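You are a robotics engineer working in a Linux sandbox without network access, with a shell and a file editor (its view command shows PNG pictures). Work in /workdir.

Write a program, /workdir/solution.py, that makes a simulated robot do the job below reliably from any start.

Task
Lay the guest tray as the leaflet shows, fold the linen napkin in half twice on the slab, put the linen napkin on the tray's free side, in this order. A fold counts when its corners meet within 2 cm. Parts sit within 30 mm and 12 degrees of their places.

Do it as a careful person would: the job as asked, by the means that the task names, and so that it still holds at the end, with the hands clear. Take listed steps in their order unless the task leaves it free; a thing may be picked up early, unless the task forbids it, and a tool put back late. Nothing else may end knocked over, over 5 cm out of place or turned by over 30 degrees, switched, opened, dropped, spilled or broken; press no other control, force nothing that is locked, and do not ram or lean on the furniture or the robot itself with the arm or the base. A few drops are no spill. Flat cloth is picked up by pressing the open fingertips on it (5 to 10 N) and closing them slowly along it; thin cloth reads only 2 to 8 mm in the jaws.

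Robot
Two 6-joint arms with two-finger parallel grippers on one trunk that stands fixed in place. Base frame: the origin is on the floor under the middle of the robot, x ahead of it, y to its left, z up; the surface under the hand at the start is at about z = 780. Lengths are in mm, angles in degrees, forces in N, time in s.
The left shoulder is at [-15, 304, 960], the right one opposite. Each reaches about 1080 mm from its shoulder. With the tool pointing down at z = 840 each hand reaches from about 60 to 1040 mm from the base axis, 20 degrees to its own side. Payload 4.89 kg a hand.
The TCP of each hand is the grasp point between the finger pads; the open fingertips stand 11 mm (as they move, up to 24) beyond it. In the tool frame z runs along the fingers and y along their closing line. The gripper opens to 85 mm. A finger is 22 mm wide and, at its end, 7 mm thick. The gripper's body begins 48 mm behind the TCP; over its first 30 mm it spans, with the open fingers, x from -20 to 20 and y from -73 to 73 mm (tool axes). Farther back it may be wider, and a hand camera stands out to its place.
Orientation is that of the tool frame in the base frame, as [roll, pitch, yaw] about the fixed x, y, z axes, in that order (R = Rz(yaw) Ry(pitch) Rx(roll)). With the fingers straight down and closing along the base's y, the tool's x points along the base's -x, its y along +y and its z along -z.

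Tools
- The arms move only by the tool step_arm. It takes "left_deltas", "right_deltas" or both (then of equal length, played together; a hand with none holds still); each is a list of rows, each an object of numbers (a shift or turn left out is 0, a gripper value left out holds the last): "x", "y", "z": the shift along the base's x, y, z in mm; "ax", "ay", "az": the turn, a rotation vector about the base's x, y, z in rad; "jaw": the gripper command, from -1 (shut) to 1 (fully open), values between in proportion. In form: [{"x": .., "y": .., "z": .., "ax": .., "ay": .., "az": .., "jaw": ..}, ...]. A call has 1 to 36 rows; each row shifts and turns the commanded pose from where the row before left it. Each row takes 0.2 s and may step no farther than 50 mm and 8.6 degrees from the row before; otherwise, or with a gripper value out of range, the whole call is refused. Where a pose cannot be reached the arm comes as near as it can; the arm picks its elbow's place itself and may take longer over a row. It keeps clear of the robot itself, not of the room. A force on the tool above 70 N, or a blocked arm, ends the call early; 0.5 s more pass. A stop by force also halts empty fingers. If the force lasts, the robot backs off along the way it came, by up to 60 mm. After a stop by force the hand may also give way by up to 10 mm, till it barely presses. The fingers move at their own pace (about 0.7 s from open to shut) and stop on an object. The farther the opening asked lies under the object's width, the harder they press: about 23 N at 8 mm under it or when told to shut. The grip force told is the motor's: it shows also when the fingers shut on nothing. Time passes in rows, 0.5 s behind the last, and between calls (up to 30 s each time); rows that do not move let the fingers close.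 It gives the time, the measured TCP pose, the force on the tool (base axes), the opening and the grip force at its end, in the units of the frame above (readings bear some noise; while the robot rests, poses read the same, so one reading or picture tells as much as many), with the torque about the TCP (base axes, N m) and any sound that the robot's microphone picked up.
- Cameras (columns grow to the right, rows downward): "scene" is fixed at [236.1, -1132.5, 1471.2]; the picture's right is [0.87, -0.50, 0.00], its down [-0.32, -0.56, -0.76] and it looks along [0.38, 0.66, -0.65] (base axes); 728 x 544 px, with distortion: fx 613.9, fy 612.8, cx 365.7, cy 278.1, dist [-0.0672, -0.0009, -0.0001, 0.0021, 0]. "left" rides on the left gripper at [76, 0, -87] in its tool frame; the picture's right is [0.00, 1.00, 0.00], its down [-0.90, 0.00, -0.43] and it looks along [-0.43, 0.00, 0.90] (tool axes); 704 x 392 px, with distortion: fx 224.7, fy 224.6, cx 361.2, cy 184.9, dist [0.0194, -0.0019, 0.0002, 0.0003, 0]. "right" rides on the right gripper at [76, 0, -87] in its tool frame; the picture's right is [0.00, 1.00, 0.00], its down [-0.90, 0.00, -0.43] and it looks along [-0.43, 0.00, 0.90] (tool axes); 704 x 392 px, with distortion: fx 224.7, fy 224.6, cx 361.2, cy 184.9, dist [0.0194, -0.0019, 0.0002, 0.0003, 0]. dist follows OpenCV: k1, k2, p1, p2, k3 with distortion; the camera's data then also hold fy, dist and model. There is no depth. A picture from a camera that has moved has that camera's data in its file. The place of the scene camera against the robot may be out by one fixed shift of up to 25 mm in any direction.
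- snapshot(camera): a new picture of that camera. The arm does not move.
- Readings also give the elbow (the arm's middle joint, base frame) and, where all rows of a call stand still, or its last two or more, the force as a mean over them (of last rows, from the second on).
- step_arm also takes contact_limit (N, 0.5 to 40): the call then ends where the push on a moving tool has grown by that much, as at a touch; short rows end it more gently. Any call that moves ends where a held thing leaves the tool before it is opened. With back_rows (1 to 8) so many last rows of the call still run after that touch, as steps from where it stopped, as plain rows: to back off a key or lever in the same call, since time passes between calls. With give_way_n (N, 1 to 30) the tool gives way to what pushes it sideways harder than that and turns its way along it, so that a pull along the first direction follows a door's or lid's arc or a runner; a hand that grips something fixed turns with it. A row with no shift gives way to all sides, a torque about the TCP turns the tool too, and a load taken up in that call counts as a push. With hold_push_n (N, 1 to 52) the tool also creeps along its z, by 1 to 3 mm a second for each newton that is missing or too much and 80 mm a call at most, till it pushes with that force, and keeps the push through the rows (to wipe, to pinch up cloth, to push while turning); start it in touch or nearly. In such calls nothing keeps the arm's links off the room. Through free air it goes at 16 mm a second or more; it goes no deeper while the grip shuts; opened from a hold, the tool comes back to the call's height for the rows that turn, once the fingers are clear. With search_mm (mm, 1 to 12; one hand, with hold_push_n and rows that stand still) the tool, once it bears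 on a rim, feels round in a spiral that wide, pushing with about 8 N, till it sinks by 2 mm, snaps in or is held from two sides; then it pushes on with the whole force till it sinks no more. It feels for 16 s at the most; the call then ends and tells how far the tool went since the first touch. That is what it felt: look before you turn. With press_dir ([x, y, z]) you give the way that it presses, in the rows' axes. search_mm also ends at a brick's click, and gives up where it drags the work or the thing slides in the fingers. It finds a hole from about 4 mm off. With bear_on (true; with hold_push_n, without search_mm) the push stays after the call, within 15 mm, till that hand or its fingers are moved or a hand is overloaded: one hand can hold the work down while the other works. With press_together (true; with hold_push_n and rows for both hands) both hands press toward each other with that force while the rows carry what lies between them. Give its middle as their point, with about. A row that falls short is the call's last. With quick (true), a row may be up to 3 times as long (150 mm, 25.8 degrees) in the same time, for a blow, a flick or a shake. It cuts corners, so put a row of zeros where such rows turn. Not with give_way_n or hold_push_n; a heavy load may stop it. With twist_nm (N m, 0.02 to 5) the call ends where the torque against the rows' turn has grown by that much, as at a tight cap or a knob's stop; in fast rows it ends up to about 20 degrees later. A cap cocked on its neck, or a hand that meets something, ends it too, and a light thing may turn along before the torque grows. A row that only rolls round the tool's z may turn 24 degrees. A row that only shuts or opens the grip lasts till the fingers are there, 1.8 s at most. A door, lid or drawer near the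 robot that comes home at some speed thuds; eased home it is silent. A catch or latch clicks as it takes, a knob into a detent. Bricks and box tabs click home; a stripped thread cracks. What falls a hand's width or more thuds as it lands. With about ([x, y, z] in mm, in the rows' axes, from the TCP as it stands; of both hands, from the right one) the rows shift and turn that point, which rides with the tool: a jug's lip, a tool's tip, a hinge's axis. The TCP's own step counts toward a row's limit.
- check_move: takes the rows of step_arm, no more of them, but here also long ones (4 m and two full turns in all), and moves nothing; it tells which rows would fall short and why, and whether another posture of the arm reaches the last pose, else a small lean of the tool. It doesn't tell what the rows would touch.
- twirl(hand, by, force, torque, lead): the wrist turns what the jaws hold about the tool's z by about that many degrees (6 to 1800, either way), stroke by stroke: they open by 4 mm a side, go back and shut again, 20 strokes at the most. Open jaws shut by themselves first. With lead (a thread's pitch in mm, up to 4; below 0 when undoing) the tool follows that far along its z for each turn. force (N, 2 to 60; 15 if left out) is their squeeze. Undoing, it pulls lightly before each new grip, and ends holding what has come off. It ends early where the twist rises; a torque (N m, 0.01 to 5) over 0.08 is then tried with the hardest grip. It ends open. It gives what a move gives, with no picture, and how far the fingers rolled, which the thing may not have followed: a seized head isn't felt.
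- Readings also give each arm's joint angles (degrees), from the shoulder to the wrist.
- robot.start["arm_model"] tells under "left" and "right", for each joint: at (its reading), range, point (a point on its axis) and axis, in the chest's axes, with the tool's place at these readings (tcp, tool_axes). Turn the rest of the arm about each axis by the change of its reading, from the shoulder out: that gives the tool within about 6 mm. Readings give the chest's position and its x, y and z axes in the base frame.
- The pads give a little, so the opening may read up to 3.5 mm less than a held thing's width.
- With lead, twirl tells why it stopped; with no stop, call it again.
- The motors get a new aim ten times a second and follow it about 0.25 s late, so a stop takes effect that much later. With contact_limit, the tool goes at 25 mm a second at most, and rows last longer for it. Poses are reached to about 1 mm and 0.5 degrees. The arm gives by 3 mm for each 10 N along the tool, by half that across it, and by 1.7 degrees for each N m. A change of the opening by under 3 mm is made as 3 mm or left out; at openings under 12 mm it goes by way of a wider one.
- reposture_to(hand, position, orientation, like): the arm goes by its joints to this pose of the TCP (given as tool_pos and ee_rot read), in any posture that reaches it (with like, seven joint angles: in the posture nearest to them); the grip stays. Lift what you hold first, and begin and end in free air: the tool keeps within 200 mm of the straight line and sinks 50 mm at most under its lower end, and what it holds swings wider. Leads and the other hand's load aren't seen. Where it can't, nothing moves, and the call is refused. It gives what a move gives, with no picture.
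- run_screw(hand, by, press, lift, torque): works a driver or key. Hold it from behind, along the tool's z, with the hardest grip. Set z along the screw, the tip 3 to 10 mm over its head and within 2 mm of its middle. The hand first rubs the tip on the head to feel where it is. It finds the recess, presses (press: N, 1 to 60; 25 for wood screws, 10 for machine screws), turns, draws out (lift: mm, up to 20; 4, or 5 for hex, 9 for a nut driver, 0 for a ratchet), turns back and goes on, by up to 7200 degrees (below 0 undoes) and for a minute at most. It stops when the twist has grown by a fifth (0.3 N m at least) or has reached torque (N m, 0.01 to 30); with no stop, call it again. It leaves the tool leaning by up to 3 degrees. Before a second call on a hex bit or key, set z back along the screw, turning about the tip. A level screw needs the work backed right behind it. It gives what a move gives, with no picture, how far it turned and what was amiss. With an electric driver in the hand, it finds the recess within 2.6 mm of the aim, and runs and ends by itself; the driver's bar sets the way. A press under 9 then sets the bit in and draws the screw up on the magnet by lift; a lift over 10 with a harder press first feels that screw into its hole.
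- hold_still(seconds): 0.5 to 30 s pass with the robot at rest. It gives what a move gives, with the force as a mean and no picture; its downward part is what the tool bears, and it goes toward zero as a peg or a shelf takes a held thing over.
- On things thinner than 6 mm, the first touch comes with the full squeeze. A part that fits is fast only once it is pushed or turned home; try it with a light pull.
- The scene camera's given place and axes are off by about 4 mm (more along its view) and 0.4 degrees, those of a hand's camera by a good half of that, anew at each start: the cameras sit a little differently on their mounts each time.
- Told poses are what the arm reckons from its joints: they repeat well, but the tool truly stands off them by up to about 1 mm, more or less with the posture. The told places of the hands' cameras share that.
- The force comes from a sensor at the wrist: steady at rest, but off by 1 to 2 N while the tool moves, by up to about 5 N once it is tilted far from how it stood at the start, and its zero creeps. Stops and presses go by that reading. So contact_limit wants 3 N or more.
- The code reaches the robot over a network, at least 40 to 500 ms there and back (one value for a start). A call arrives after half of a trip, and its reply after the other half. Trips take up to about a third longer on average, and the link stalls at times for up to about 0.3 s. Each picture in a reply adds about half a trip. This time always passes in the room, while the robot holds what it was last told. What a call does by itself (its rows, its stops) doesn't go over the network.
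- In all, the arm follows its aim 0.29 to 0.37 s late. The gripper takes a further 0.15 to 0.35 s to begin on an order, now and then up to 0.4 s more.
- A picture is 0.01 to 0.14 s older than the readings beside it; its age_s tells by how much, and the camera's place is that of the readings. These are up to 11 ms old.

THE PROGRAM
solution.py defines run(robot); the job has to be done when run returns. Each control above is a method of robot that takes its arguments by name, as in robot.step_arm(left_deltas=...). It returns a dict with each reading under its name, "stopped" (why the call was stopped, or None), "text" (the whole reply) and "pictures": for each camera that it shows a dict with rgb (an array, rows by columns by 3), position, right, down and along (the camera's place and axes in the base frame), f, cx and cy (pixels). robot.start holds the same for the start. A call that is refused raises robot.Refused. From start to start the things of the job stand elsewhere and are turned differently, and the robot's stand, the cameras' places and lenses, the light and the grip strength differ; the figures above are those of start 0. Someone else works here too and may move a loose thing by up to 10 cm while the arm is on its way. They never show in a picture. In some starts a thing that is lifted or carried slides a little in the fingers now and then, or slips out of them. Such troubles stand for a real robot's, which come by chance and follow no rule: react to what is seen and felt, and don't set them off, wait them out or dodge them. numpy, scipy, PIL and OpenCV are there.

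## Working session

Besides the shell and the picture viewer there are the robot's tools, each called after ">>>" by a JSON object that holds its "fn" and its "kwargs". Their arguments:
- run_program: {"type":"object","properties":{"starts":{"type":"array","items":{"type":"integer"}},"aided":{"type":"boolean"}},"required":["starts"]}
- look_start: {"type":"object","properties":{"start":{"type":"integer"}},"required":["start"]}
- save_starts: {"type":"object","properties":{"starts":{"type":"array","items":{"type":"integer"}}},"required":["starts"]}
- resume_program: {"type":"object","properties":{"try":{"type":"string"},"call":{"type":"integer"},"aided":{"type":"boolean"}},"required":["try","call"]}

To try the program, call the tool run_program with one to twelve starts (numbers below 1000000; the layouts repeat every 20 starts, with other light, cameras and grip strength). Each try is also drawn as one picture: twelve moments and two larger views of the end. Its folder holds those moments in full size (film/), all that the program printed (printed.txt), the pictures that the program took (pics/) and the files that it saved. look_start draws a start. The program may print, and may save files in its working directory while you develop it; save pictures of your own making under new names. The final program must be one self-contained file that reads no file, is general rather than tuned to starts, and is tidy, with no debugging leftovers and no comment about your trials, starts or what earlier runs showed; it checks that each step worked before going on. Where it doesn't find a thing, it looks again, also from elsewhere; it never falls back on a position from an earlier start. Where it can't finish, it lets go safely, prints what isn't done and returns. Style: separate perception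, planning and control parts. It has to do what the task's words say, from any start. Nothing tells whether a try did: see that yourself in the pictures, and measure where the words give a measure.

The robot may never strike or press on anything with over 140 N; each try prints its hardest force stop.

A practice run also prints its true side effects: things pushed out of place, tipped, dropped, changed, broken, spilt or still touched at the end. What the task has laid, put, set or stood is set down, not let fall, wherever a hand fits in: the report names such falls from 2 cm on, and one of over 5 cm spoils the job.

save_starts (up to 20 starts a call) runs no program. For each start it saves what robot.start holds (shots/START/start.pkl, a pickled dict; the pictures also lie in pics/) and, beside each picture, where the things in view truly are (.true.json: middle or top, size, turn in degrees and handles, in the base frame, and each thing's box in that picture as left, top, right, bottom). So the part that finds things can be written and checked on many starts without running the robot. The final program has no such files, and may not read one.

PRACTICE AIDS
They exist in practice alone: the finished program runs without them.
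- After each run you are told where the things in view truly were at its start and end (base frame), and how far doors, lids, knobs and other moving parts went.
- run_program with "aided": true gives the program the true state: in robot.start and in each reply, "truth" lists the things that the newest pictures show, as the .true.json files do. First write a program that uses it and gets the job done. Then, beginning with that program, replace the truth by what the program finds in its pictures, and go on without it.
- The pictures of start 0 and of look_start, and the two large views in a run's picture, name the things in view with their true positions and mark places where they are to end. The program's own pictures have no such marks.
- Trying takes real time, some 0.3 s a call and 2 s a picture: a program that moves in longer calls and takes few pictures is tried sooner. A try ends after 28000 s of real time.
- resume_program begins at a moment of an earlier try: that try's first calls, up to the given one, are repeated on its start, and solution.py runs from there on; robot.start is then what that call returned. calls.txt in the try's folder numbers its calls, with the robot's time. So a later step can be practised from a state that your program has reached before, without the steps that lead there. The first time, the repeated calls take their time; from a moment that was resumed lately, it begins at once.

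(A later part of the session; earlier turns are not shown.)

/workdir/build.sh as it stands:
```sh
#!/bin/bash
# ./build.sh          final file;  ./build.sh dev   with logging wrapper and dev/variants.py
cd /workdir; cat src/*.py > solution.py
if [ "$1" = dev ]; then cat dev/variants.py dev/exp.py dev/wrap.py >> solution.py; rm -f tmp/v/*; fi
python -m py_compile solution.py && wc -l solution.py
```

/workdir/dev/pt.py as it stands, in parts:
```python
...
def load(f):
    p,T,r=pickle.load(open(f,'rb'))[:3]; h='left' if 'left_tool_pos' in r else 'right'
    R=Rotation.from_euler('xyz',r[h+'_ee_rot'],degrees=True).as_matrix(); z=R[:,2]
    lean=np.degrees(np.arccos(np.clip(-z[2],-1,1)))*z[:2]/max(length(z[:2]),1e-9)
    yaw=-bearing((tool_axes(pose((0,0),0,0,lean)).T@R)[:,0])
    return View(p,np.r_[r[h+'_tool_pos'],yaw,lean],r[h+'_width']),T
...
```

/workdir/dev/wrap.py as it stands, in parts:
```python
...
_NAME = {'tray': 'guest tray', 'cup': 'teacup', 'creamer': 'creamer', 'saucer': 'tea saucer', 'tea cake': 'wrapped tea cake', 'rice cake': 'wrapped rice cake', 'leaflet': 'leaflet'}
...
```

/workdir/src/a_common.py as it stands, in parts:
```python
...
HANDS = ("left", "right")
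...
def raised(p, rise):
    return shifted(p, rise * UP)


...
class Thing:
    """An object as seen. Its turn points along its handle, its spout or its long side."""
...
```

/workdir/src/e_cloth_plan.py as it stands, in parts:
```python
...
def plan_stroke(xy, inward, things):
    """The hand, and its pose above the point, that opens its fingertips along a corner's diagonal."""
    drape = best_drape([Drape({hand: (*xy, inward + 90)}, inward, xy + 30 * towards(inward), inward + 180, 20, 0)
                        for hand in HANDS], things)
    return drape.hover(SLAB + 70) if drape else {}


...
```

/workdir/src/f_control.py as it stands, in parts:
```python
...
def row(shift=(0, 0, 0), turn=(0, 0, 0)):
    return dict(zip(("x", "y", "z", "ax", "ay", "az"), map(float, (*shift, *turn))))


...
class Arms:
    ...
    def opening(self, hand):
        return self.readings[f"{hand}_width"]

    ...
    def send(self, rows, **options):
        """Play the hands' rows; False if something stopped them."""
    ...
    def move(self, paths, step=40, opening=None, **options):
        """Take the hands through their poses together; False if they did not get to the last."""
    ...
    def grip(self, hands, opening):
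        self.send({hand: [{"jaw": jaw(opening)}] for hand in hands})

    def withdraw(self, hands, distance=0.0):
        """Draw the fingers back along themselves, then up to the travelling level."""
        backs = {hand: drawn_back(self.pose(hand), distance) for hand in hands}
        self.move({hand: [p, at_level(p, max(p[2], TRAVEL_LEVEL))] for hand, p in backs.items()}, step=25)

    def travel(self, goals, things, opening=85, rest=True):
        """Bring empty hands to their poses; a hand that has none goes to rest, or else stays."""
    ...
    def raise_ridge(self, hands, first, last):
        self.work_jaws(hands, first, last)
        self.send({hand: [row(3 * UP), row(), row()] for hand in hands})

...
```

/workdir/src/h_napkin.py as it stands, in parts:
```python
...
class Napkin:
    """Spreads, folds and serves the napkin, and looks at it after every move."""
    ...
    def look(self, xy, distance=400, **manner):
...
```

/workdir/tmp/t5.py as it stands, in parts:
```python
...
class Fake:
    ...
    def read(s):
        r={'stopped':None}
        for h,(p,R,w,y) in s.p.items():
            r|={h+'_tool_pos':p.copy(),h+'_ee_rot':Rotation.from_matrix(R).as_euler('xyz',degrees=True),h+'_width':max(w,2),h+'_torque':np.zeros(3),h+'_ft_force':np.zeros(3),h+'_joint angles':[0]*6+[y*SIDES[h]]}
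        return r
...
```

```bash
cd /workdir && python tmp/t42.py 074 077 078 079 | cut -c1-215
```

```text
078 129 l W  6 id 1,0,2,3 pre len 139,139,135,138 out 67,67,72,70 z 2,1,1,1 | w 10.8,5.3,4.7,4.7,4.7 | hang 110,112,103,110 | u 106,110,108,112 v 69,69,70,68 z 1,2,4,3
077 115 l W  7 id 2,1,3,0 pre len 138,136,137,135 out 69,65,69,69 z 1,1,3,1 | w 12.0,4.8,4.8,4.8,4.8 | hang 109,109,105,109 | u 105,109,108,108 v 70,64,69,70 z 1,2,6,3
077 116 l W  8 id 1,0,2,3 pre len 138,137,136,138 out 67,66,68,67 z 4,1,1,1 | w 12.7,4.4,4.4,3.9,3.9 | hang 106,110,102,109 | u 102,108,105,110 v 69,66,70,68 z 1,1,2,2
074 t98 l W  8 id 0,3,1,2 pre len 137,132,137,139 out 71,69,70,69 z 4,2,3,2 | w 13.3,4.3,4.3,4.0,4.0 | hang 108,106,104,110 | u 103,106,109,111 v 75,71,71,73 z 1,2,4,3
074 102 l W  9 id 1,0,2,3 pre len 132,140,137,136 out 67,65,69,69 z 3,1,1,1 | w 12.2,4.6,4.2,4.2,4.2 | hang 105,111,104,107 | u 101,110,108,110 v 70,70,70,69 z 1,1,3,2
078 128 r W 10 id 0,1,3,2 pre len 139,129,136,138 out 67,64,66,65 z 1,1,7,3 | w 12.0,6.0,4.8,4.4,4.8 | hang 110,108,99,107 | u 104,106,102,108 v 70,62,68,66 z 1,2,9,5
078 123 l W 10 id 1,0,2,3 pre len 133,140,137,138 out 67,69,68,66 z 4,1,2,1 | w 10.8,4.0,4.0,4.0,4.0 | hang 102,110,103,109 | u 100,109,108,110 v 70,70,68,67 z 1,1,4,1
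079 136 r W 10 id 0,1,3,2 pre len 139,133,136,141 out 68,65,67,63 z 2,1,4,1 | w 12.8,6.1,4.0,4.0,4.0 | hang 110,111,102,113 | u 104,108,106,113 v 69,65,67,64 z 1,2,7,3
078 120 l W 11 id 1,0,2,3 pre len 137,139,131,136 out 52,65,65,62 z 4,1,1,1 | w 11.2,4.0,4.0,4.0,4.0 | hang 105,111,101,110 | u 98,106,103,109 v 60,66,66,62 z 1,1,3,2
077 109 l W 11 id 0,3,1,2 pre len 134,136,133,137 out 66,66,66,64 z 1,1,4,4 | w 11.2,4.4,4.0,4.0,4.0 | hang 103,107,100,106 | u 97,104,103,106 v 74,67,67,69 z 2,5,8,7
079 120 l W 12 id 1,0,2,3 pre len 135,139,136,138 out 62,65,68,65 z 2,1,4,1 | w 11.2,4.9,4.3,4.3,4.3 | hang 104,112,104,109 | u 101,110,108,112 v 68,67,69,64 z 1,1,8,1
074 105 r W 12 id 3,0,2,1 pre len 136,136,130,134 out 69,68,72,63 z 2,1,11,1 | w 11.6,5.9,4.0,4.0,4.0 | hang 111,115,102,107 | u 108,114,107,109 v 66,62,65,58 z 1,4,13,5
077 108 r W 12 id 2,3,1,0 pre len 138,139,129,137 out 67,64,61,66 z 7,7,2,1 | w 11.5,5.6,4.3,4.3,4.3 | hang 108,110,95,112 | u 102,108,101,111 v 71,66,60,67 z 1,1,6,4
077 117 r W 14 id 0,1,3,2 pre len 133,134,141,140 out 67,65,64,63 z 10,1,1,1 | w 10.8,5.9,4.9,4.9,4.9 | hang 102,110,104,111 | u 99,110,110,111 v 72,63,66,67 z 1,1,2,1
079 140 r W 15 id 0,3,1,2 pre len 135,131,132,138 out 65,64,64,67 z 4,2,8,1 | w 11.9,10.1,10.1,10.1,10.1 | hang 106,105,85,106 | u 96,101,99,111 v 67,57,68,68 z 1,1,10,1
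079 138 l W 15 id 0,3,1,2 pre len 137,133,133,138 out 68,67,69,68 z 8,6,5,4 | w 10.8,3.2,3.2,2.9,2.9 | hang 107,106,93,105 | u 95,96,99,109 v 73,70,73,70 z 1,1,8,6
074 103 l W 15 id 1,0,2,3 pre len 131,140,137,136 out 67,67,64,66 z 3,1,2,1 | w 10.8,5.6,4.9,4.9,4.9 | hang 95,109,102,107 | u 96,110,108,110 v 71,67,64,65 z 1,1,4,1
078 121 r W 16 id 2,3,1,0 pre len 133,136,134,140 out 66,64,69,70 z 1,1,3,1 | w 12.0,4.8,4.8,4.8,4.8 | hang 100,109,101,108 | u 97,110,107,111 v 73,65,65,68 z 6,3,9,4
077 111 r W 16 id 1,0,2,3 pre len 131,138,136,137 out 63,61,68,62 z 16,3,7,1 | w 10.8,3.7,3.2,3.2,3.2 | hang  | u 98,108,108,112 v 73,67,71,65 z 1,4,12,4
077 113 l W 16 id 0,1,3,2 pre len 136,135,135,136 out 65,66,65,63 z 3,3,8,1 | w 11.6,4.1,4.1,4.1,4.1 | hang 104,107,96,101 | u 100,108,106,106 v 69,63,66,67 z 1,1,15,1
078 130 l W 16 id 1,0,2,3 pre len 131,138,137,137 out 63,60,68,64 z 7,1,1,1 | w 10.8,5.1,3.6,3.6,3.6 | hang 107,117,104,116 | u 104,116,110,118 v 61,55,66,55 z 1,1,2,1
078 122 l W 17 id 1,0,2,3 pre len 136,136,137,130 out 60,63,66,64 z 10,1,11,2 | w 11.7,3.9,3.9,3.9,3.9 | hang 105,109,106,107 | u 100,106,111,108 v 61,58,65,63 z 1,1,13,3
074 t97 r W 19 id 2,3,1,0 pre len 133,136,135,141 out 66,64,65,64 z 11,10,5,1 | w 12.0,4.4,4.0,4.0,4.0 | hang 106,112,94,112 | u 101,111,96,112 v 66,64,74,67 z 1,1,6,7
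078 124 l W 19 id 1,0,2,3 pre len 135,139,137,138 out 63,63,68,68 z 4,1,2,1 | w 10.8,6.0,3.7,3.7,3.7 | hang 108,113,102,118 | u 102,109,103,118 v 68,68,72,61 z 1,3,6,2
079 139 r W 19 id 2,3,1,0 pre len 135,134,126,141 out 63,60,59,63 z 1,1,8,5 | w 11.9,10.5,10.1,10.1,10.1 | hang 110,120,94,113 | u 105,115,103,117 v 64,53,67,64 z 6,3,10,9
079 126 l W 19 id 1,2,0,3 pre len 129,137,136,123 out 69,64,67,54 z 9,1,9,0 | w 11.5,4.8,4.8,4.5,4.5 | hang 96,107,102,98 | u 92,105,107,106 v 70,63,69,62 z 1,1,13,1
079 134 l W 20 id 1,0,2,3 pre len 133,139,138,138 out 68,69,66,68 z 6,1,1,1 | w 11.2,7.2,3.6,3.6,3.6 | hang 93,109,95,103 | u 90,107,97,107 v 80,71,75,70 z 1,1,3,2
078 127 l W 20 id 1,0,2,3 pre len 132,135,139,139 out 68,65,67,65 z 8,1,4,1 | w 10.2,4.5,3.5,3.5,3.5 | hang 91,106,93,106 | u 90,105,94,108 v 77,65,79,69 z 1,1,2,3
077 119 r W 21 id 0,1,3,2 pre len 136,124,139,142 out 64,50,63,64 z 1,5,2,1 | w 10.8,4.7,4.7,4.7,4.7 | hang 111,103,104,112 | u 104,98,110,111 v 64,48,60,64 z 1,1,8,7
079 120 l W 21 id 3,2,0,1 pre len 133,139,118,138 out 66,66,63,61 z 4,4,1,3 | w 10.8,5.2,4.3,4.3,4.3 | hang 96,110,85,108 | u 95,109,90,111 v 71,65,65,64 z 1,1,4,7
074 t96 l W 22 id 1,0,2,3 pre len 137,135,131,137 out 43,72,69,64 z 4,1,5,1 | w 11.7,5.1,4.7,4.7,4.7 | hang 127,138,124,131 | u 124,135,129,134 v 6,22,25,19 z 1,3,11,4
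078 122 r W 23 id 0,1,3,2 pre len 140,135,134,137 out 68,66,69,68 z 8,1,6,2 | w 11.3,5.5,3.1,3.1,3.1 | hang 119,120,112,128 | u 111,118,116,130 v 62,53,56,49 z 1,4,8,4
078 128 r W 25 id 3,0,2,1 pre len 135,136,136,133 out 63,64,68,62 z 8,1,1,2 | w 12.0,5.2,3.2,3.2,3.2 | hang 108,114,98,113 | u 102,115,110,121 v 63,55,68,48 z 1,2,1,3
079 138 l W 26 id 2,3,1,0 pre len 134,129,137,144 out 64,63,58,48 z 14,1,7,5 | w 11.2,3.2,3.2,3.2,3.2 | hang 103,103,97,113 | u 98,103,107,116 v 68,55,59,50 z 1,9,12,7
079 132 l W 26 id 2,1,3,0 pre len 135,137,134,135 out 68,68,66,67 z 2,1,8,1 | w 11.5,4.5,3.1,3.1,3.1 | hang 97,98,91,106 | u 92,103,107,117 v 78,65,67,68 z 2,8,11,4
079 139 l W 27 id 1,0,2,3 pre len 135,138,137,136 out 69,65,68,64 z 6,1,5,5 | w 11.9,4.5,8.8,3.8,8.0 | hang 106,110,104,115 | u 102,106,110,119 v 73,68,69,55 z 1,10,11,13
079 137 r W 28 id 1,2,0,3 pre len 129,140,138,133 out 68,57,66,68 z 8,1,3,6 | w 11.7,7.2,6.9,6.3,6.3 | hang 89,106,98,104 | u 86,107,103,108 v 80,67,66,66 z 1,4,8,11
078 131 l W 28 id 0,3,1,2 pre len 138,132,131,139 out 70,61,64,62 z 12,11,12,13 | w 11.2,3.2,3.2,3.2,3.2 | hang 94,105,94,106 | u 87,104,95,103 v 83,66,67,66 z 4,1,17,20
079 137 r W 34 id 0,1,3,2 pre len 135,133,139,140 out 68,66,67,65 z 4,1,4,3 | w 12.0,3.6,3.6,3.6,3.6 | hang 93,106,101,118 | u 89,104,108,117 v 82,68,69,62 z 1,1,7,6
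078 127 l W 34 id 1,0,2,3 pre len 134,141,138,135 out 67,66,69,66 z 4,1,1,1 | w 11.2,3.2,3.2,3.2,3.2 | hang 108,125,99,98 | u 103,124,100,98 v 66,55,77,76 z 1,1,1,1
077 119 r W 35 id 0,1,3,2 pre len 138,135,138,140 out 66,64,64,64 z 4,3,4,2 | w 11.9,4.0,3.2,3.2,3.2 | hang 104,121,99,114 | u 99,104,105,117 v 72,38,66,59 z 1,1,10,9
079 132 r W 37 id 0,1,3,2 pre len 134,119,137,139 out 66,51,65,62 z 1,0,4,4 | w 11.9,3.5,3.5,3.5,3.5 | hang 94,85,102,116 | u 89,83,110,119 v 78,58,63,56 z 9,4,4,9
077 112 l W 38 id 1,0,2,3 pre len 134,140,139,138 out 70,67,70,65 z 3,1,1,1 | w 11.3,5.5,3.5,3.5,3.5 | hang 124,144,125,133 | u 120,145,127,139 v 51,22,51,30 z 1,1,1,3
079 126 r W 46 id 2,1,3,0 pre len 135,136,133,135 out 67,66,63,58 z 2,1,12,3 | w 11.5,3.5,3.5,3.5,3.5 | hang 89,103,95,115 | u 85,102,105,118 v 84,71,61,53 z 1,7,16,4
079 141 l W 48 id 1,0,2,3 pre len 136,140,136,136 out 67,65,69,67 z 4,1,2,2 | w 11.6,8.0,8.0,3.6,2.4 | hang 96,126,104,123 | u 89,126,107,126 v 81,51,70,49 z 1,4,3,5
078 130 l W 53 id 3,0,2,1 pre len 120,136,139,136 out 54,65,67,65 z 17,8,5,4 | w 10.4,13.7,8.7,4.4,4.0 | hang 82,108,105,108 | u 63,107,111,113 v 44,68,66,62 z 1,1,8,7
079 133 l W 55 id 3,2,0,1 pre len 143,130,129,140 out 40,72,69,58 z 4,3,8,7 | w 51.5,4.7,4.3,3.1,3.1 | hang 121,111,89,109 | u 116,105,94,109 v 32,62,82,74 z 1,1,8,7
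079 134 r W 73 id 3,2,0,1 pre len 133,140,140,134 out 63,49,63,64 z 1,2,4,3 | w 11.2,9.2,9.2,2.9,2.0 | hang 104,134,108,136 | u 94,109,109,136 v 23,-23,49,1 z 2,11,1,8
```

```bash
cd /workdir && cat > tmp/t51.py <<'E'
import pickle,sys,glob,numpy as np,re
def tw(a): return np.array([np.cos(np.radians(a)),np.sin(np.radians(a))])
S=lambda a:','.join(f'{x:.0f}' for x in a)
R=[]
for d in sorted(sum([glob.glob(f'runs/{b}_start*') for b in sys.argv[1:]],[])):
    try: ev=pickle.load(open(d+'/events.pkl','rb'))
    except: continue
    log=open(d+'/log.txt').read(); ls=log.split('\n')
    if 'S2' in ls[0]: continue
    for i,e in enumerate(ev):
        if e[1]!='DRAPE' or e[3]!='fold_again': continue
        D=e[4]; E=[]
        for x in ev[i+1:]:
            if x[1]!='fold_again': break
            E.append(x)
        f1=[x for x in ev[:i] if x[1]=='DRAPE' and x[3]=='fold_once'][-1]; j=ev.index(f1); C1=np.array(ev[j-1][3],float); D1=f1[4]
        mid1=np.mean([g[:2] for g in D1['grips'].values()],0)
        inner=((C1[:,:2]-mid1)@tw(D1['tail']))<0
        C0=np.array(ev[i-1][3],float); mid=np.mean([g[:2] for g in D['grips'].values()],0); ax=tw(D['tail'])
        end=np.sign((C0[:,:2]-mid)@ax)
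        oh=min(D['grips'],key=lambda h:np.linalg.norm(np.array(D['grips'][h][:2])-C0[:,:2].mean(0)))
        order=np.lexsort((inner,end))
        C=np.array(E[-1][3],float); Wd=np.linalg.norm(C[:,None]-C,axis=-1).max()
        if Wd>100: continue
        L0=abs((C0[order,:2]-mid)@ax)
        if L0.min()<127: continue
        ws=[x[2][oh][2] if oh in x[2] else -1 for x in E]; k=[n for n,w in enumerate(ws) if 66<w<71]
        if not k: continue
        k=k[-1]
        g=lambda n:S(L0-abs((np.array(E[n][3],float)[order,:2]-mid)@ax))
        k0=[n for n,w in enumerate(ws[:k]) if 8<w<22]
        t0,t1=E[k+1][0],E[-1][0]; hi=0 if oh=='left' else 1
        F=[]
        for l in ls:
            m=re.match(r'\[(\d+)\] +> grip(\d+) \[\((.*?), (.*?)\), \((.*?), (.*?)\)\]',l)
            if m and t0<=int(m[1])<=t1 and int(m[2]) not in (9,20): F.append(f'{m[2]}:{m[3+2*hi]}/{m[4+2*hi]}')
        R.append((Wd,f"{d[6:8]} {d[-3:]} {oh[0]} W{Wd:2.0f} crease {g(k0[0]) if k0 else ''} flat {g(k)} bite {g(k+1)} w{ws[k+1]} up {g(k+2)} {' '.join(F[:4])}"))
for _,l in sorted(R): print(l)
E
python tmp/t51.py 074 077 078 079
```

```text
78 129 l W 6 crease 15,14,14,13 flat 2,2,1,0 bite 30,29,29,29 w11.2 up 30,30,28,29 4:5.3/3.9
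77 115 l W 7 crease 12,12,14,13 flat 1,1,5,4 bite 27,27,33,30 w12.0 up 27,27,32,30 4:4.8/2.3
77 116 l W 8 crease 13,13,17,15 flat 2,2,2,0 bite 29,28,30,28 w13.3 up 28,28,30,28 4:4.4/3.7
74 t98 l W 8 crease 13,12,15,15 flat 1,-0,3,4 bite 27,25,31,31 w13.3 up 27,25,31,31 4:4.3/5.9
74 102 l W 9 crease 13,14,16,15 flat 1,2,2,1 bite 27,28,30,30 w12.2 up 27,29,30,29 4:4.6/5.0
78 128 r W10 crease 15,8,17,15 flat 2,-5,4,5 bite 31,24,29,29 w12.4 up 31,23,30,29 4:6.0/5.8
78 123 l W10 crease 16,16,15,14 flat 2,3,1,1 bite 31,31,27,27 w11.2 up 32,32,27,27 4:4.0/8.1
79 136 r W10 crease 16,14,14,13 flat 1,-1,3,1 bite 30,27,31,29 w12.8 up 30,27,31,29 5:6.1/8.1
78 120 l W11 crease 17,16,14,14 flat 2,2,-1,-1 bite 29,28,27,28 w11.2 up 29,29,27,28 4:4.0/15.9
77 109 l W11 crease 16,15,16,16 flat 6,5,2,2 bite 29,29,32,31 w11.6 up 30,30,32,31 4:4.4/15.0
79 120 l W12 crease 15,14,16,16 flat 3,2,3,2 bite 30,30,30,29 w11.2 up 31,30,30,29 5:4.9/10.3
74 105 r W12 crease 14,13,15,13 flat 1,0,1,1 bite 29,27,29,29 w11.6 up 29,27,29,29 4:5.9/6.3
77 108 r W12 crease 16,16,14,13 flat 2,2,1,1 bite 29,29,29,29 w11.5 up 29,29,29,29 4:5.6/7.8
77 117 r W14 crease 15,14,14,13 flat 6,4,4,4 bite 31,29,29,28 w10.8 up 31,29,28,29 4:5.9/10.1
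79 140 r W15 crease 25,17,18,14 flat 6,10,6,4 bite 34,35,34,30 w11.9 up 34,35,35,30 5:10.1/27.8
79 138 l W15 crease 12,11,15,15 flat 1,-1,2,2 bite 28,25,32,29 w11.2 up 28,26,32,29 5:3.2/11.7
74 103 l W15 crease 16,15,14,15 flat 3,4,0,0 bite 30,31,29,30 w10.8 up 31,31,30,30 4:5.6/5.4
78 121 r W16 crease 15,14,15,14 flat 2,1,3,3 bite 28,27,30,30 w12.4 up 29,28,30,29 4:4.8/3.0
77 111 r W16 crease 17,16,15,14 flat 4,4,1,-1 bite 30,30,31,29 w11.3 up 31,30,31,29 4:3.7/8.8
77 113 l W16 crease 14,11,16,16 flat 1,-2,3,4 bite 28,25,32,32 w11.9 up 28,25,32,32 4:4.1/7.0
78 130 l W16 crease 16,15,15,14 flat 4,3,5,4 bite 30,29,36,35 w11.2 up 30,29,36,35 4:5.1/5.5
78 122 l W17 crease 15,14,16,12 flat 4,3,3,2 bite 31,29,29,27 w11.7 up 31,29,30,27 4:3.9/9.1
74 t97 r W19 crease 25,8,14,8 flat 20,0,6,1 bite 51,30,37,28 w12.3 up 51,30,38,29 4:4.4/4.6 3:4.4/4.6
78 124 l W19 crease 16,16,14,5 flat 5,7,4,-4 bite 29,31,29,22 w11.3 up 29,31,29,23 4:6.0/11.3
79 134 l W20 crease 14,14,14,15 flat 4,4,2,4 bite 33,32,32,34 w11.2 up 32,32,32,34 5:7.2/18.8
78 127 l W20 crease 14,14,15,15 flat 4,4,5,6 bite 34,31,33,35 w10.9 up 34,31,33,35 4:4.5/12.6
74 t96 l W22 crease 11,8,16,15 flat -1,-2,3,4 bite 25,26,30,31 w12.1 up 25,26,31,31 4:5.1/6.6
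78 122 r W23 crease 14,10,16,14 flat 2,-3,6,5 bite 32,28,30,25 w11.7 up 32,28,30,25 4:5.5/5.7
78 128 r W25 crease 14,15,13,11 flat 6,5,1,-0 bite 32,31,27,26 w12.4 up 32,31,27,26 4:5.2/4.1
79 138 l W26 crease 15,13,18,17 flat 3,4,5,4 bite 33,28,35,34 w11.2 up 33,28,35,34 5:3.2/11.0
79 132 l W26 crease 14,14,14,13 flat 4,4,4,5 bite 30,29,29,25 w11.9 up 31,29,28,25 5:4.5/10.9
79 139 l W27 crease 15,16,13,12 flat 4,4,1,-0 bite 26,27,28,22 w11.9 up 26,27,27,20 5:4.5/0.8 5:3.8/0.5 4:3.5/1.6
79 137 r W28 crease 20,15,15,14 flat 7,2,5,5 bite 35,31,29,27 w11.7 up 35,31,30,27 5:7.2/21.2
78 131 l W28 crease 22,14,16,16 flat 8,2,3,2 bite 35,28,31,30 w11.5 up 35,28,31,31 4:3.2/8.5
79 137 r W34 crease 15,14,15,14 flat 4,1,3,3 bite 38,30,27,22 w12.0 up 37,30,26,21 5:3.6/6.2
78 127 l W34 crease 14,14,16,14 flat 4,3,7,5 bite 34,30,32,36 w12.2 up 33,29,33,36 4:3.2/10.6
77 119 r W35 crease 16,8,13,12 flat 1,-7,6,7 bite 30,19,33,35 w12.2 up 29,19,33,35 4:4.0/4.4
77 112 l W38 crease 14,15,14,13 flat 3,4,0,-1 bite 29,31,27,26 w11.7 up 30,31,28,26 4:5.5/6.8
79 126 r W46 crease 18,15,15,14 flat 3,1,4,2 bite 32,30,29,26 w12.2 up 32,30,30,25 5:3.5/7.3
79 141 l W48 crease 15,15,14,15 flat 11,8,-0,1 bite 38,37,24,26 w11.6 up 38,37,24,26 5:8.0/26.9 0:2.4/35.6
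79 133 l W55 crease 10,6,17,17 flat -1,-3,7,6 bite 8,6,13,13 w51.5 up 8,6,13,13 5:4.7/2.3 0:3.1/24.5 0:3.1/24.5
79 134 r W73 crease 22,16,14,11 flat 6,2,6,3 bite 32,25,30,25 w11.6 up 32,25,31,25 5:9.2/18.0 0:2.0/27.6
```

```bash
cd /workdir && cat > tmp/t52.py <<'E'
import pickle,sys,glob,numpy as np,re
def tw(a): return np.array([np.cos(np.radians(a)),np.sin(np.radians(a))])
S=lambda a:','.join(f'{x:.0f}' for x in a)
R=[]
WW=lambda C:np.linalg.norm(C[:,None]-C,axis=-1).max()
for d in sorted(sum([glob.glob(f'runs/{b}_start*') for b in sys.argv[1:]],[])):
    try: ev=pickle.load(open(d+'/events.pkl','rb'))
    except: continue
    ls=open(d+'/log.txt').read().split('\n')
    for i,e in enumerate(ev):
        if e[1]!='DRAPE' or e[3]!='fold_again': continue
        D=e[4]; E=[]; k=i+1
        while k<len(ev) and ev[k][1]=='fold_again': k+=1
        while k<len(ev) and ev[k][1] in('serve','tray'):
            if ev[k][1]=='serve' and 'right' in ev[k][2]: E.append(ev[k])
            k+=1
        if not E: continue
        f1=[x for x in ev[:i] if x[1]=='DRAPE' and x[3]=='fold_once'][-1]; j=ev.index(f1); C1=np.array(ev[j-1][3],float); D1=f1[4]
        mid1=np.mean([g[:2] for g in D1['grips'].values()],0)
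        inner=((C1[:,:2]-mid1)@tw(D1['tail']))<0
        C0=np.array(ev[i-1][3],float); mid=np.mean([g[:2] for g in D['grips'].values()],0); ax=tw(D['tail'])
        end=np.sign((C0[:,:2]-mid)@ax); order=np.lexsort((inner,end))[[0,1,3,2]]
        k=[n for n,x in enumerate(E) if x[2]['right'][0][2]<815]
        if not k: continue
        k=k[0]; P=np.array(E[k][2]['right'][0]); u=tw(D['heading']); v=tw(D['heading']+90); Ca=np.array(E[k][3],float)
        sg=np.sign(v@(Ca[:,:2].mean(0)-P[:2])); v=v*sg
        if WW(Ca)>22: continue
        out=[]; last=None; seen=0
        def rel(x):
            C=np.array(x[3],float)[order]; m=C[:,:2]-C[1:3,:2].mean(0); return f'{S(m@u)}/{S(m@v)}'
        far=[n for n,x in enumerate(E) if n>k and np.linalg.norm(np.array(x[2]['right'][0][:2])-P[:2])>150]
        if not far: continue
        f=far[0]; op=[n for n,x in enumerate(E) if n>f and x[2]['right'][2]>50]; op=op[0] if op else -1
        t0,t1=E[k][0],E[f][0]; F=[]
        for l in ls:
            m=re.match(r'\[(\d+)\] +> grip(\d+) \[\((.*?), (.*?)\), \((.*?), (.*?)\)\]',l)
            if m and t0<=int(m[1])<=t1: F.append(f'{m[2]}:{m[5]}/{float(m[6]):.0f}')
        Ws=[WW(np.array(E[n][3],float)) for n in (k,k+2,f-1,f,op)]
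        Cp=np.array(E[k+2][3],float)
        R.append((Ws[-1]-Ws[0],f"{d[6:8]} {d[-3:]} {'R' if sg<0 else 'L'} W {S(Ws)} {' '.join(F)} w{E[f][2]['right'][2]} | {rel(E[k])} > {rel(E[f-1])} > {rel(E[f])} > {rel(E[op])}"))
for _,l in sorted(R): print(l)
E
python tmp/t52.py 072 074 077 078 079
```

```text
78 121 R W 16,14,16,11,10 12:12.8/2 8:8.8/3 4:4.8/8 w5.2 | 14,0,-0,3/6,-2,2,-2 > 14,-1,1,10/6,-2,2,1 > 5,0,-0,8/1,-4,4,4 > 5,1,-1,7/-1,-4,4,3
77 113 L W 16,18,18,15,11 12:12.2/3 8:9.2/6 w7.1 | 7,-1,1,0/4,-2,2,1 > 7,-1,1,9/3,-2,2,2 > -0,-1,1,14/-3,-2,2,-0 > 1,-0,0,10/-2,-2,2,-1
74 t97 R W 19,18,19,14,14 12:12.0/4 8:8.8/2 5:6.4/4 0:4.8/25 w4.8 | 11,0,-0,16/0,-2,2,8 > 10,-0,0,18/-2,-2,2,4 > 8,1,-1,13/-4,-2,2,3 > 9,1,-1,12/-2,-2,2,5
78 123 L W 10,10,10,4,7 12:12.0/3 8:7.5/5 w7.2 | 9,0,-0,2/2,2,-2,-0 > 9,0,-0,4/0,1,-1,1 > 3,-0,0,1/0,2,-2,-1 > 4,0,-0,1/2,3,-3,-2
77 109 L W 11,11,11,5,9 12:12.0/2 8:8.4/2 4:5.6/10 w5.6 | 8,1,-1,2/6,-1,1,-1 > 9,1,-1,1/4,-0,0,-0 > 2,1,-1,-1/2,-0,0,0 > 4,1,-1,-2/2,-0,0,-1
74 t98 L W 8,9,9,8,6 12:11.5/1 8:8.3/3 5:6.1/14 w6.1 | 5,3,-3,-0/3,-1,1,-1 > 6,3,-3,-1/3,-1,1,-1 > 2,2,-2,1/-2,-3,3,4 > 3,2,-2,-0/-1,-2,2,1
78 122 L W 17,16,17,18,15 12:11.7/4 8:9.4/5 w8.2 | 7,1,-1,-4/1,-2,2,4 > 4,0,-0,-2/-0,-2,2,4 > 1,1,-1,1/-4,-2,2,7 > 1,1,-1,-0/-3,-2,2,5
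77 115 L W 7,7,6,6,6 12:12.5/2 8:8.9/3 4:6.7/7 w6.7 | 3,-0,0,0/3,-3,3,2 > 4,-1,1,1/2,-3,3,2 > 1,-0,0,1/-0,-3,3,3 > 0,-0,0,1/1,-3,3,2
77 117 R W 14,14,13,18,13 12:12.2/6 w11.9 | 12,0,-0,1/7,-2,2,1 > 10,-1,1,4/5,-2,2,2 > 4,-6,6,12/5,-0,0,-2 > 7,-4,4,10/4,-1,1,1
77 119 R W 21,20,21,23,20 12:12.2/3 8:9.4/5 w6.1 | 1,6,-6,-5/8,-8,8,4 > 2,4,-4,-3/9,-9,9,5 > -9,4,-4,-2/-2,-11,11,7 > -7,6,-6,-5/-1,-8,8,2
77 111 R W 16,13,13,18,16 12:11.5/4 8:8.1/4 4:5.3/7 w5.3 | 12,2,-2,2/7,1,-1,5 > 9,1,-1,5/4,1,-1,5 > -2,0,-0,6/-9,1,-1,7 > 7,3,-3,0/-9,2,-2,5
78 129 L W 6,6,6,9,6 12:11.2/1 8:8.1/3 4:6.8/9 w6.8 | 5,1,-1,3/1,1,-1,2 > 5,1,-1,3/-1,0,-0,0 > -1,0,-0,2/-7,-1,1,1 > 2,0,-0,1/-5,0,-0,1
74 103 L W 15,15,13,18,16 12:11.5/1 8:9.2/5 w7.9 | 14,-0,0,2/5,1,-1,-2 > 13,-0,0,6/2,0,-0,-1 > -0,-1,1,13/-11,0,-0,1 > 2,-1,1,12/-9,1,-1,2
77 108 R W 12,12,13,13,13 12:12.1/3 8:8.8/6 0:0.0/26 30:30.1/0 12:12.4/1 8:8.8/5 w7.9 | 7,2,-2,9/5,-0,0,-6 > 7,2,-2,8/3,-0,0,-8 > 8,2,-2,9/3,-0,0,-7 > 8,2,-2,9/3,-0,0,-7
77 116 L W 8,7,8,13,11 12:11.7/1 8:8.8/5 w7.5 | 7,1,-1,4/2,-1,1,3 > 4,1,-1,7/1,-1,1,1 > -3,-2,2,7/-5,-2,2,2 > -2,-2,2,7/-4,-2,2,3
79 138 L W 15,12,14,16,19 12:11.5/3 8:6.8/2 4:4.0/23 w4.0 | 7,6,-6,3/3,0,-0,3 > 5,4,-4,5/4,-0,0,-1 > 9,5,-5,4/6,1,-1,-2 > 11,5,-5,4/6,2,-2,-0
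74 105 R W 12,13,13,22,21 12:12.5/3 8:8.9/4 5:5.9/6 w5.9 | 4,-2,2,5/6,2,-2,5 > 4,-2,2,8/6,2,-2,5 > -3,-5,5,10/-7,-0,0,9 > -1,-4,4,7/-7,-1,1,11
78 120 L W 11,11,11,17,21 12:12.1/3 8:8.5/0 4:4.0/15 w3.6 | 9,2,-2,4/-4,2,-2,2 > 5,2,-2,6/-9,1,-1,-1 > 6,2,-2,9/-14,-0,0,-3 > 13,3,-3,7/-14,-0,0,-1
79 140 R W 15,21,23,24,25 12:11.9/2 8:7.2/2 4:3.2/16 w3.2 | 10,5,-5,7/5,-5,5,6 > 7,3,-3,15/8,-3,3,4 > 10,7,-7,14/11,2,-2,4 > 14,8,-8,6/10,2,-2,10
74 t96 L W 22,27,28,38,33 12:13.3/4 8:11.7/14 w10.5 | 10,-0,0,6/-14,1,-1,5 > 7,-1,1,15/-17,2,-2,8 > -0,-3,3,26/-19,1,-1,8 > 3,-3,3,19/-19,1,-1,8
74 102 L W 9,11,15,25,23 12:12.5/2 8:7.6/3 5:6.1/14 w6.1 | 9,-0,0,2/1,0,-0,1 > 8,-0,0,14/-0,0,-0,6 > 2,0,-0,19/-5,1,-1,12 > 3,0,-0,17/-3,2,-2,14
79 120 L W 12,9,11,23,28 12:12.1/2 8:6.8/1 4:4.9/9 w5.2 | 10,1,-1,3/3,2,-2,4 > 7,2,-2,3/3,2,-2,8 > 2,0,-0,5/-11,0,-0,12 > 8,1,-1,4/-14,0,-0,14
78 128 R W 10,10,12,32,32 12:12.4/2 8:8.4/3 4:6.0/6 w6.0 | 3,1,-1,5/6,-2,2,4 > 2,-0,0,8/5,-2,2,4 > -5,-3,3,21/-4,-5,5,14 > -4,-2,2,20/-3,-4,4,15
79 136 R W 10,9,11,80,88 12:12.0/3 8:7.6/18 0:0.0/24 30:30.0/0 12:11.1/1 8:8.0/2 4:6.1/8 0:4.8/30 w4.8 | 7,3,-3,5/4,0,-0,2 > 9,1,-1,6/4,-0,0,1 > 3,1,-1,30/-27,-8,8,49 > 7,2,-2,28/-26,-7,7,60
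```

```bash
cd /workdir; for r in 078_start120 079_start120 079_start138 078_start127; do echo == $r; grep -E '> (pre|grip)|forces|> hang' runs/$r/log.txt | sed -E 's/\[\[.*\]\] W/W/; s/top.*//; s/ +/ /g' | head -22 | tr '\n' ';' | cut -c1-1100; echo; done; grep -n "step_arm" runs/079_start138/calls.txt | sed -n 100,101p | cut -c1-300
```

```text
== 078_start120
[240] forces [(2.0, 7.7)];[248] forces [(2.0, 7.7)];[293] forces [(2.0, 8.4), (2.0, 4.7)];[298] forces [(2.0, 8.6), (2.0, 5.4)];[379] forces [(2.0, 10.0), (2.0, 43.7)];[384] forces [(2.0, 9.3), (1.6, 43.8)];[446] > pre4 [(11.2, 0.0), (11.5, 0.3)] W 219.0 ;[447] > grip4 [(4.0, 15.9), (4.3, 12.5)] W 218.0 ;[449] forces [(3.6, 9.9), (4.0, 15.2)];[452] forces [(3.6, 9.2), (4.0, 15.0)];[452] > hang [(4.0, 15.0), (3.6, 9.2)] W 23.0 ;[456] > pre20 [(4.0, 15.0), (3.6, 9.9)] W 11.0 ;[457] > grip20 [(20.0, 0.0), (19.6, 0.0)] W 11.0 ;[484] > pre12 [(61.2, 0.0), (15.1, 1.7)] W 10.0 ;[486] > grip12 [(61.2, 0.1), (12.1, 3.3)] W 11.0 ;[486] > pre8 [(61.2, 0.1), (12.1, 3.3)] W 11.0 ;[488] > grip8 [(61.2, 0.1), (8.5, 0.2)] W 11.0 ;[488] > pre4 [(61.2, 0.1), (8.5, 0.2)] W 11.0 ;[489] > grip4 [(61.2, 0.1), (4.0, 15.4)] W 11.0 ;

== 079_start120
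[277] forces [(2.0, 43.7)];[284] forces [(2.0, 43.5)];[330] forces [(2.9, 4.6), (2.0, 6.4)];[334] forces [(2.9, 4.5), (2.0, 6.6)];[413] forces [(2.0, 9.0), (2.3, 4.6)];[417] forces [(2.0, 9.0), (2.3, 4.4)];[478] > pre5 [(11.2, 1.2), (11.5, 0.1)] W 217.0 ;[479] > grip5 [(4.9, 10.3), (4.0, 10.8)] W 216.0 ;[480] forces [(3.6, 9.8), (4.3, 8.4)];[483] forces [(3.6, 9.4), (4.3, 7.9)];[483] > hang [(4.3, 7.9), (3.6, 9.4)] W 25.0 ;[487] > pre20 [(4.3, 7.7), (3.6, 9.3)] W 13.0 ;[488] > grip20 [(20.3, 0.1), (19.6, 0.0)] W 12.0 ;[517] > pre12 [(61.2, 0.1), (15.1, 0.3)] W 10.0 ;[518] > grip12 [(61.2, 0.0), (12.1, 1.7)] W 10.0 ;[518] > pre8 [(61.2, 0.0), (12.1, 1.7)] W 10.0 ;[520] > grip8 [(61.2, 0.2), (6.8, 1.3)] W 11.0 ;[520] > pre4 [(61.2, 0.2), (6.8, 1.3)] W 11.0 ;[522] > grip4 [(61.2, 0.1), (4.9, 9.2)] W 11.0 ;[590] forces [(1.3, 2.0)];[601] forces [(0.7, 0.0)];[646] forces [(2.9, 5.2)];

== 079_start138
[100] forces [(2.0, 5.6)];[107] forces [(2.0, 5.1)];[152] forces [(2.3, 5.6), (2.0, 4.3)];[157] forces [(2.3, 5.1), (2.0, 4.5)];[264] forces [(2.0, 38.9), (2.3, 3.6)];[268] forces [(2.0, 38.6), (2.0, 39.3)];[325] > pre5 [(10.8, 0.0), (10.8, 0.9)] W 219.0 ;[326] > grip5 [(3.2, 11.7), (3.6, 6.8)] W 214.0 ;[328] forces [(4.0, 7.6), (3.2, 11.8)];[330] forces [(4.0, 7.6), (2.9, 11.9)];[330] > hang [(2.9, 11.9), (4.0, 7.6)] W 27.0 ;[334] > pre20 [(2.9, 11.0), (4.0, 7.6)] W 15.0 ;[336] > grip20 [(20.0, 0.1), (20.0, 0.1)] W 16.0 ;[361] > pre12 [(61.2, 0.0), (14.8, 1.8)] W 12.0 ;[362] > grip12 [(61.2, 0.1), (11.5, 2.6)] W 12.0 ;[362] > pre8 [(61.2, 0.1), (11.5, 2.6)] W 12.0 ;[364] > grip8 [(61.2, 0.0), (6.8, 2.4)] W 14.0 ;[364] > pre4 [(61.2, 0.0), (6.8, 2.4)] W 14.0 ;[365] > grip4 [(61.2, 0.0), (4.0, 23.3)] W 14.0 ;[402] forces [(2.0, 39.2)];[407] forces [(1.6, 38.8)];[459] forces [(2.0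, 12.0), (1.6, 38.9)];

== 078_start127
[242] forces [(1.9, 36.3)];[250] forces [(1.9, 36.8)];[294] forces [(1.9, 7.5), (1.6, 36.7)];[299] forces [(1.9, 7.2), (1.6, 36.4)];[379] forces [(2.6, 5.1), (1.9, 5.5)];[383] forces [(2.6, 4.3), (1.9, 5.9)];[447] > pre4 [(11.2, 0.6), (11.2, 0.9)] W 217.0 ;[448] > grip4 [(3.2, 10.6), (3.5, 11.2)] W 214.0 ;[450] forces [(3.5, 11.3), (3.2, 10.1)];[453] forces [(3.5, 10.8), (3.2, 10.5)];[453] > hang [(3.2, 10.5), (3.5, 10.8)] W 34.0 ;[456] > pre20 [(3.2, 10.4), (3.5, 11.5)] W 34.0 ;[458] > grip20 [(20.5, 0.0), (19.5, 0.2)] W 34.0 ;[488] forces [(2.9, 3.9)];[493] forces [(2.9, 4.1)];[535] forces [(2.6, 8.5), (1.9, 36.4)];[539] forces [(2.6, 8.2), (1.9, 36.8)];[586] forces [(2.6, 4.0), (2.6, 4.6)];[590] forces [(2.6, 4.4), (2.6, 4.7)];[638] forces [(1.9, 5.0), (2.6, 4.4)];[643] forces [(1.9, 4.4), (2.6, 4.3)];[793] forces [(1.9, 36.5), (2.6, 4.3)];

126:126 323.9 s step_arm
127:127 325.2 s step_arm
```

```bash
cd /workdir && cat > tmp/t53.py <<'E'
import re,glob,sys,numpy as np,collections
for b in sys.argv[1:]:
    T=collections.defaultdict(list)
    for d in sorted(glob.glob(f'runs/{b}_start*')):
        try: ls=open(d+'/log.txt').read().split('\n')
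        except: continue
        pre=None
        for i,l in enumerate(ls):
            m=re.match(r'\[(\d+)\] +> (pre|grip)(\d+) \[\((.*?), (.*?)\), \((.*?), (.*?)\)\]',l)
            if not m: continue
            v=np.array(m.groups()[3:],float).reshape(2,2)
            if m[2]=='pre': pre=v; continue
            for h in (0,1):
                if abs(pre[h,0]-v[h,0])>1.5 and int(m[3])<21 and int(m[3])>0: T[int(m[3]),pre[h,0]>16 or pre[1-h,0]>40].append((v[h,0],v[h,1]))
    for k in sorted(T):
        print(b,k[0],'tow' if k[1] else 'f2', ' '.join(f'{w}/{f:.0f}' for w,f in sorted(T[k])) if k[0]<12 else f'{np.mean(T[k],0)[0]:.2f}+-{np.std(T[k],0)[0]:.2f}')
E
python tmp/t53.py 062 069 072 074 077 078 079 | cut -c1-520
```

```text
062 2 tow 1.7/44
062 5 f2 4.4/5 4.8/7
062 5 tow 3.6/1
062 20 tow 19.90+-0.00
069 5 tow 6.3/9
069 8 tow 9.2/2
069 12 tow 12.40+-0.00
072 4 f2 3.6/9
072 5 f2 3.2/5 3.2/13 3.5/10 3.6/4 3.6/7 4.0/4 4.0/5 4.0/6 4.0/6 4.3/12 4.4/2 4.5/11 4.8/0 4.8/2 4.8/5 4.8/7 6.1/10 9.1/25 9.7/21 10.0/14
072 5 tow 4.0/15 6.4/8
072 8 tow 7.6/1 8.3/8 8.4/3 8.4/5
072 9 f2 7.9/0
072 12 tow 11.67+-0.56
072 20 f2 19.96+-0.30
074 3 f2 4.8/3 6.0/0
074 4 f2 3.5/7 3.6/4 3.9/5 4.0/8 4.0/8 4.0/9 4.0/9 4.0/13 4.1/5 4.3/4 4.3/6 4.4/5 4.4/5 4.6/5 5.0/4 5.1/7 5.6/5 5.7/4 5.9/6 6.0/0 6.7/17
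074 5 tow 5.9/6 6.0/6 6.1/14 6.4/4
074 8 tow 7.6/3 8.3/3 8.8/2 8.9/4 9.2/4 9.2/5 11.7/14
074 9 f2 8.3/0 9.6/0
074 12 tow 12.29+-0.56
074 20 f2 19.98+-0.34
077 4 f2 3.3/10 3.5/12 3.6/9 3.6/14 3.7/9 3.9/7 4.0/4 4.0/6 4.0/8 4.1/7 4.4/4 4.4/9 4.4/15 4.7/2 4.8/2 4.8/3 4.9/5 5.5/7 5.5/10 5.6/8 5.7/10 5.9/10
077 4 tow 5.3/7 5.6/10 6.7/7
077 8 tow 8.1/4 8.4/2 8.8/5 8.8/5 8.8/6 8.9/3 9.2/6 9.4/5
077 12 tow 12.09+-0.30
077 20 f2 20.03+-0.32
078 3 f2 2.8/1 4.4/7
078 4 f2 3.2/8 3.2/11 3.2/15 3.2/15 3.5/9 3.5/11 3.6/0 3.6/8 3.8/9 3.8/11 3.9/8 3.9/9 4.0/6 4.0/8 4.0/8 4.0/16 4.3/12 4.4/6 4.5/9 4.5/13 4.8/3 4.8/3 5.1/6 5.2/4 5.3/4 5.5/6 6.0/6 6.0/11 9.8/24 13.7/0
078 4 tow 4.0/15 4.8/8 6.0/6 13.7/0
078 8 tow 7.5/5 7.6/2 8.1/3 8.4/3 8.5/0 8.8/3 9.4/5
078 9 f2 8.4/0 8.7/0
078 12 tow 11.97+-0.49
078 20 f2 19.88+-0.31
079 4 f2 3.5/2
079 4 tow 3.2/16 4.0/23 4.9/9 6.1/8
079 5 f2 2.9/6 3.2/11 3.2/12 3.5/6 3.5/7 3.6/5 3.6/6 3.6/7 3.6/8 3.6/10 3.8/0 3.8/7 3.8/8 3.9/8 4.0/7 4.0/10 4.0/11 4.3/10 4.5/1 4.5/11 4.8/3 4.8/8 4.9/10 5.2/3 5.2/6 5.6/4 5.8/4 6.1/8 6.3/3 7.2/19 7.2/21 8.0/27 8.4/21 9.2/18 10.1/28
079 5 tow 4.7/2 9.0/14
079 8 tow 6.8/1 6.8/2 7.2/2 7.6/18 8.0/2
079 9 f2 8.0/0 8.8/0
079 12 tow 11.72+-0.37
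079 20 f2 19.94+-0.32
```

```bash
cd /workdir && cp dev/exp.py tmp/exp_old.py; cat > dev/exp.py <<'E'
def _exp(s):
    arms = s.arms
    s.look(s.table.known["napkin"].xy, 360)
    for hand, above in plan_stroke(s.seen.centre, 0, s.things).items():
        arms.travel({hand: above}, s.things, 60)
        arms.move({hand: [raised(above, -58)]}, step=20)
        arms.raise_ridge([hand], 60, 12)
        other = [h for h in HANDS if h != hand][0]
        arms.grip([other], 12)
        out = []
        for c in (7, 10.5, 6.4, 10, 6, 9.5, 5.6, 9, 5.2, 9, 4.8, 9, 4.4, 9, 4, 9, 5.6, 9, 5.6, 12, 5.6, 12, 4.6):
            arms.grip(HANDS, c); a = (arms.opening(hand), arms.readings[hand + '_grip_force'], arms.opening(other))
            if c < 8:
                arms.send({hand: [row()]}); out.append(f"{c}:{a[0]}/{a[1]:.0f}>{arms.opening(hand)}/{arms.readings[hand + '_grip_force']:.0f}|{a[2]}>{arms.opening(other)}")
        print(' '.join(out))
        arms.grip(HANDS, 30); arms.withdraw([hand], 30)
def lay_tray(arms, table):
    T = arms.readings['truth']
    for t in T:
        k = {v: k for k, v in _NAME.items()}.get(t['name']) or ('napkin' if 'napkin' in t['name'] else None)
        if k and k != 'leaflet': table.known[k + (' 1' if k in table.known else '')] = Thing(k, np.array(t['centre'][:2]), t.get('yaw', 0) - 180 * (k == 'tray' and t.get('yaw', 0) > 0))
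    table.known['surroundings'] = replace(table.tray, kind='surroundings')
def check_laid_tray(*a): pass
Napkin.fold_and_serve = _exp
E
./build.sh dev; tail -22 dev/wrap.py
```

```text
1840 solution.py
_hook(Napkin, 'carry', before=lambda s, d, **k: _S.update(f2=_S['tag'] == 'fold_again'))
_hook(Arms, 'grip', before=lambda s, hs, w: _snap(s, f'pre{w:.0f}', hs if 4 < w < 5 else ()), after=lambda r, s, hs, w: _snap(s, f'grip{w:.0f}', hs if w < 5 and _S['tag'] == 'fold_again' else ()))
_hook(Drape, 'laying', before=lambda d, *a: _snap(_S['arms'], 'hang') if _S.get('carry') else None)
_hook(Arms, 'gather', after=lambda r, s, *a: _S.update(carry=1, arms=s))
_hook(Napkin, 'carry', after=lambda *a, **k: _S.update(carry=0))
_serve = Napkin.serve
def _again(s):
    r = _serve(s)
    if r and _S['clock'] < AGAIN and not _S.get('again'): _S['again'] = 1; L('FORCED RECOVERY'); return False
    return r
Napkin.serve = _again
_run = run
def run(robot):
    start = os.path.basename(os.getcwd())
    for i in range(1000):
        try: os.close(os.open(f'/workdir/tmp/v/{i}', os.O_CREAT | os.O_EXCL)); break
        except (FileExistsError): pass
        except OSError: i = 0; break
    v = VARIANTS[i % len(VARIANTS)]; G.update(v); L('variant', i, {k: str(x).replace(' ', '').replace(',', '_').strip('()') for k, x in v.items()}, start)
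    try: (_resume if RESUME else _run)(_Robot(robot))
    except Exception: L(traceback.format_exc()); print('crash', traceback.format_exc()[-300:])
    pickle.dump(_S['ev'], open('events.pkl', 'wb')); L('END cpu', round(time.process_time()))
```

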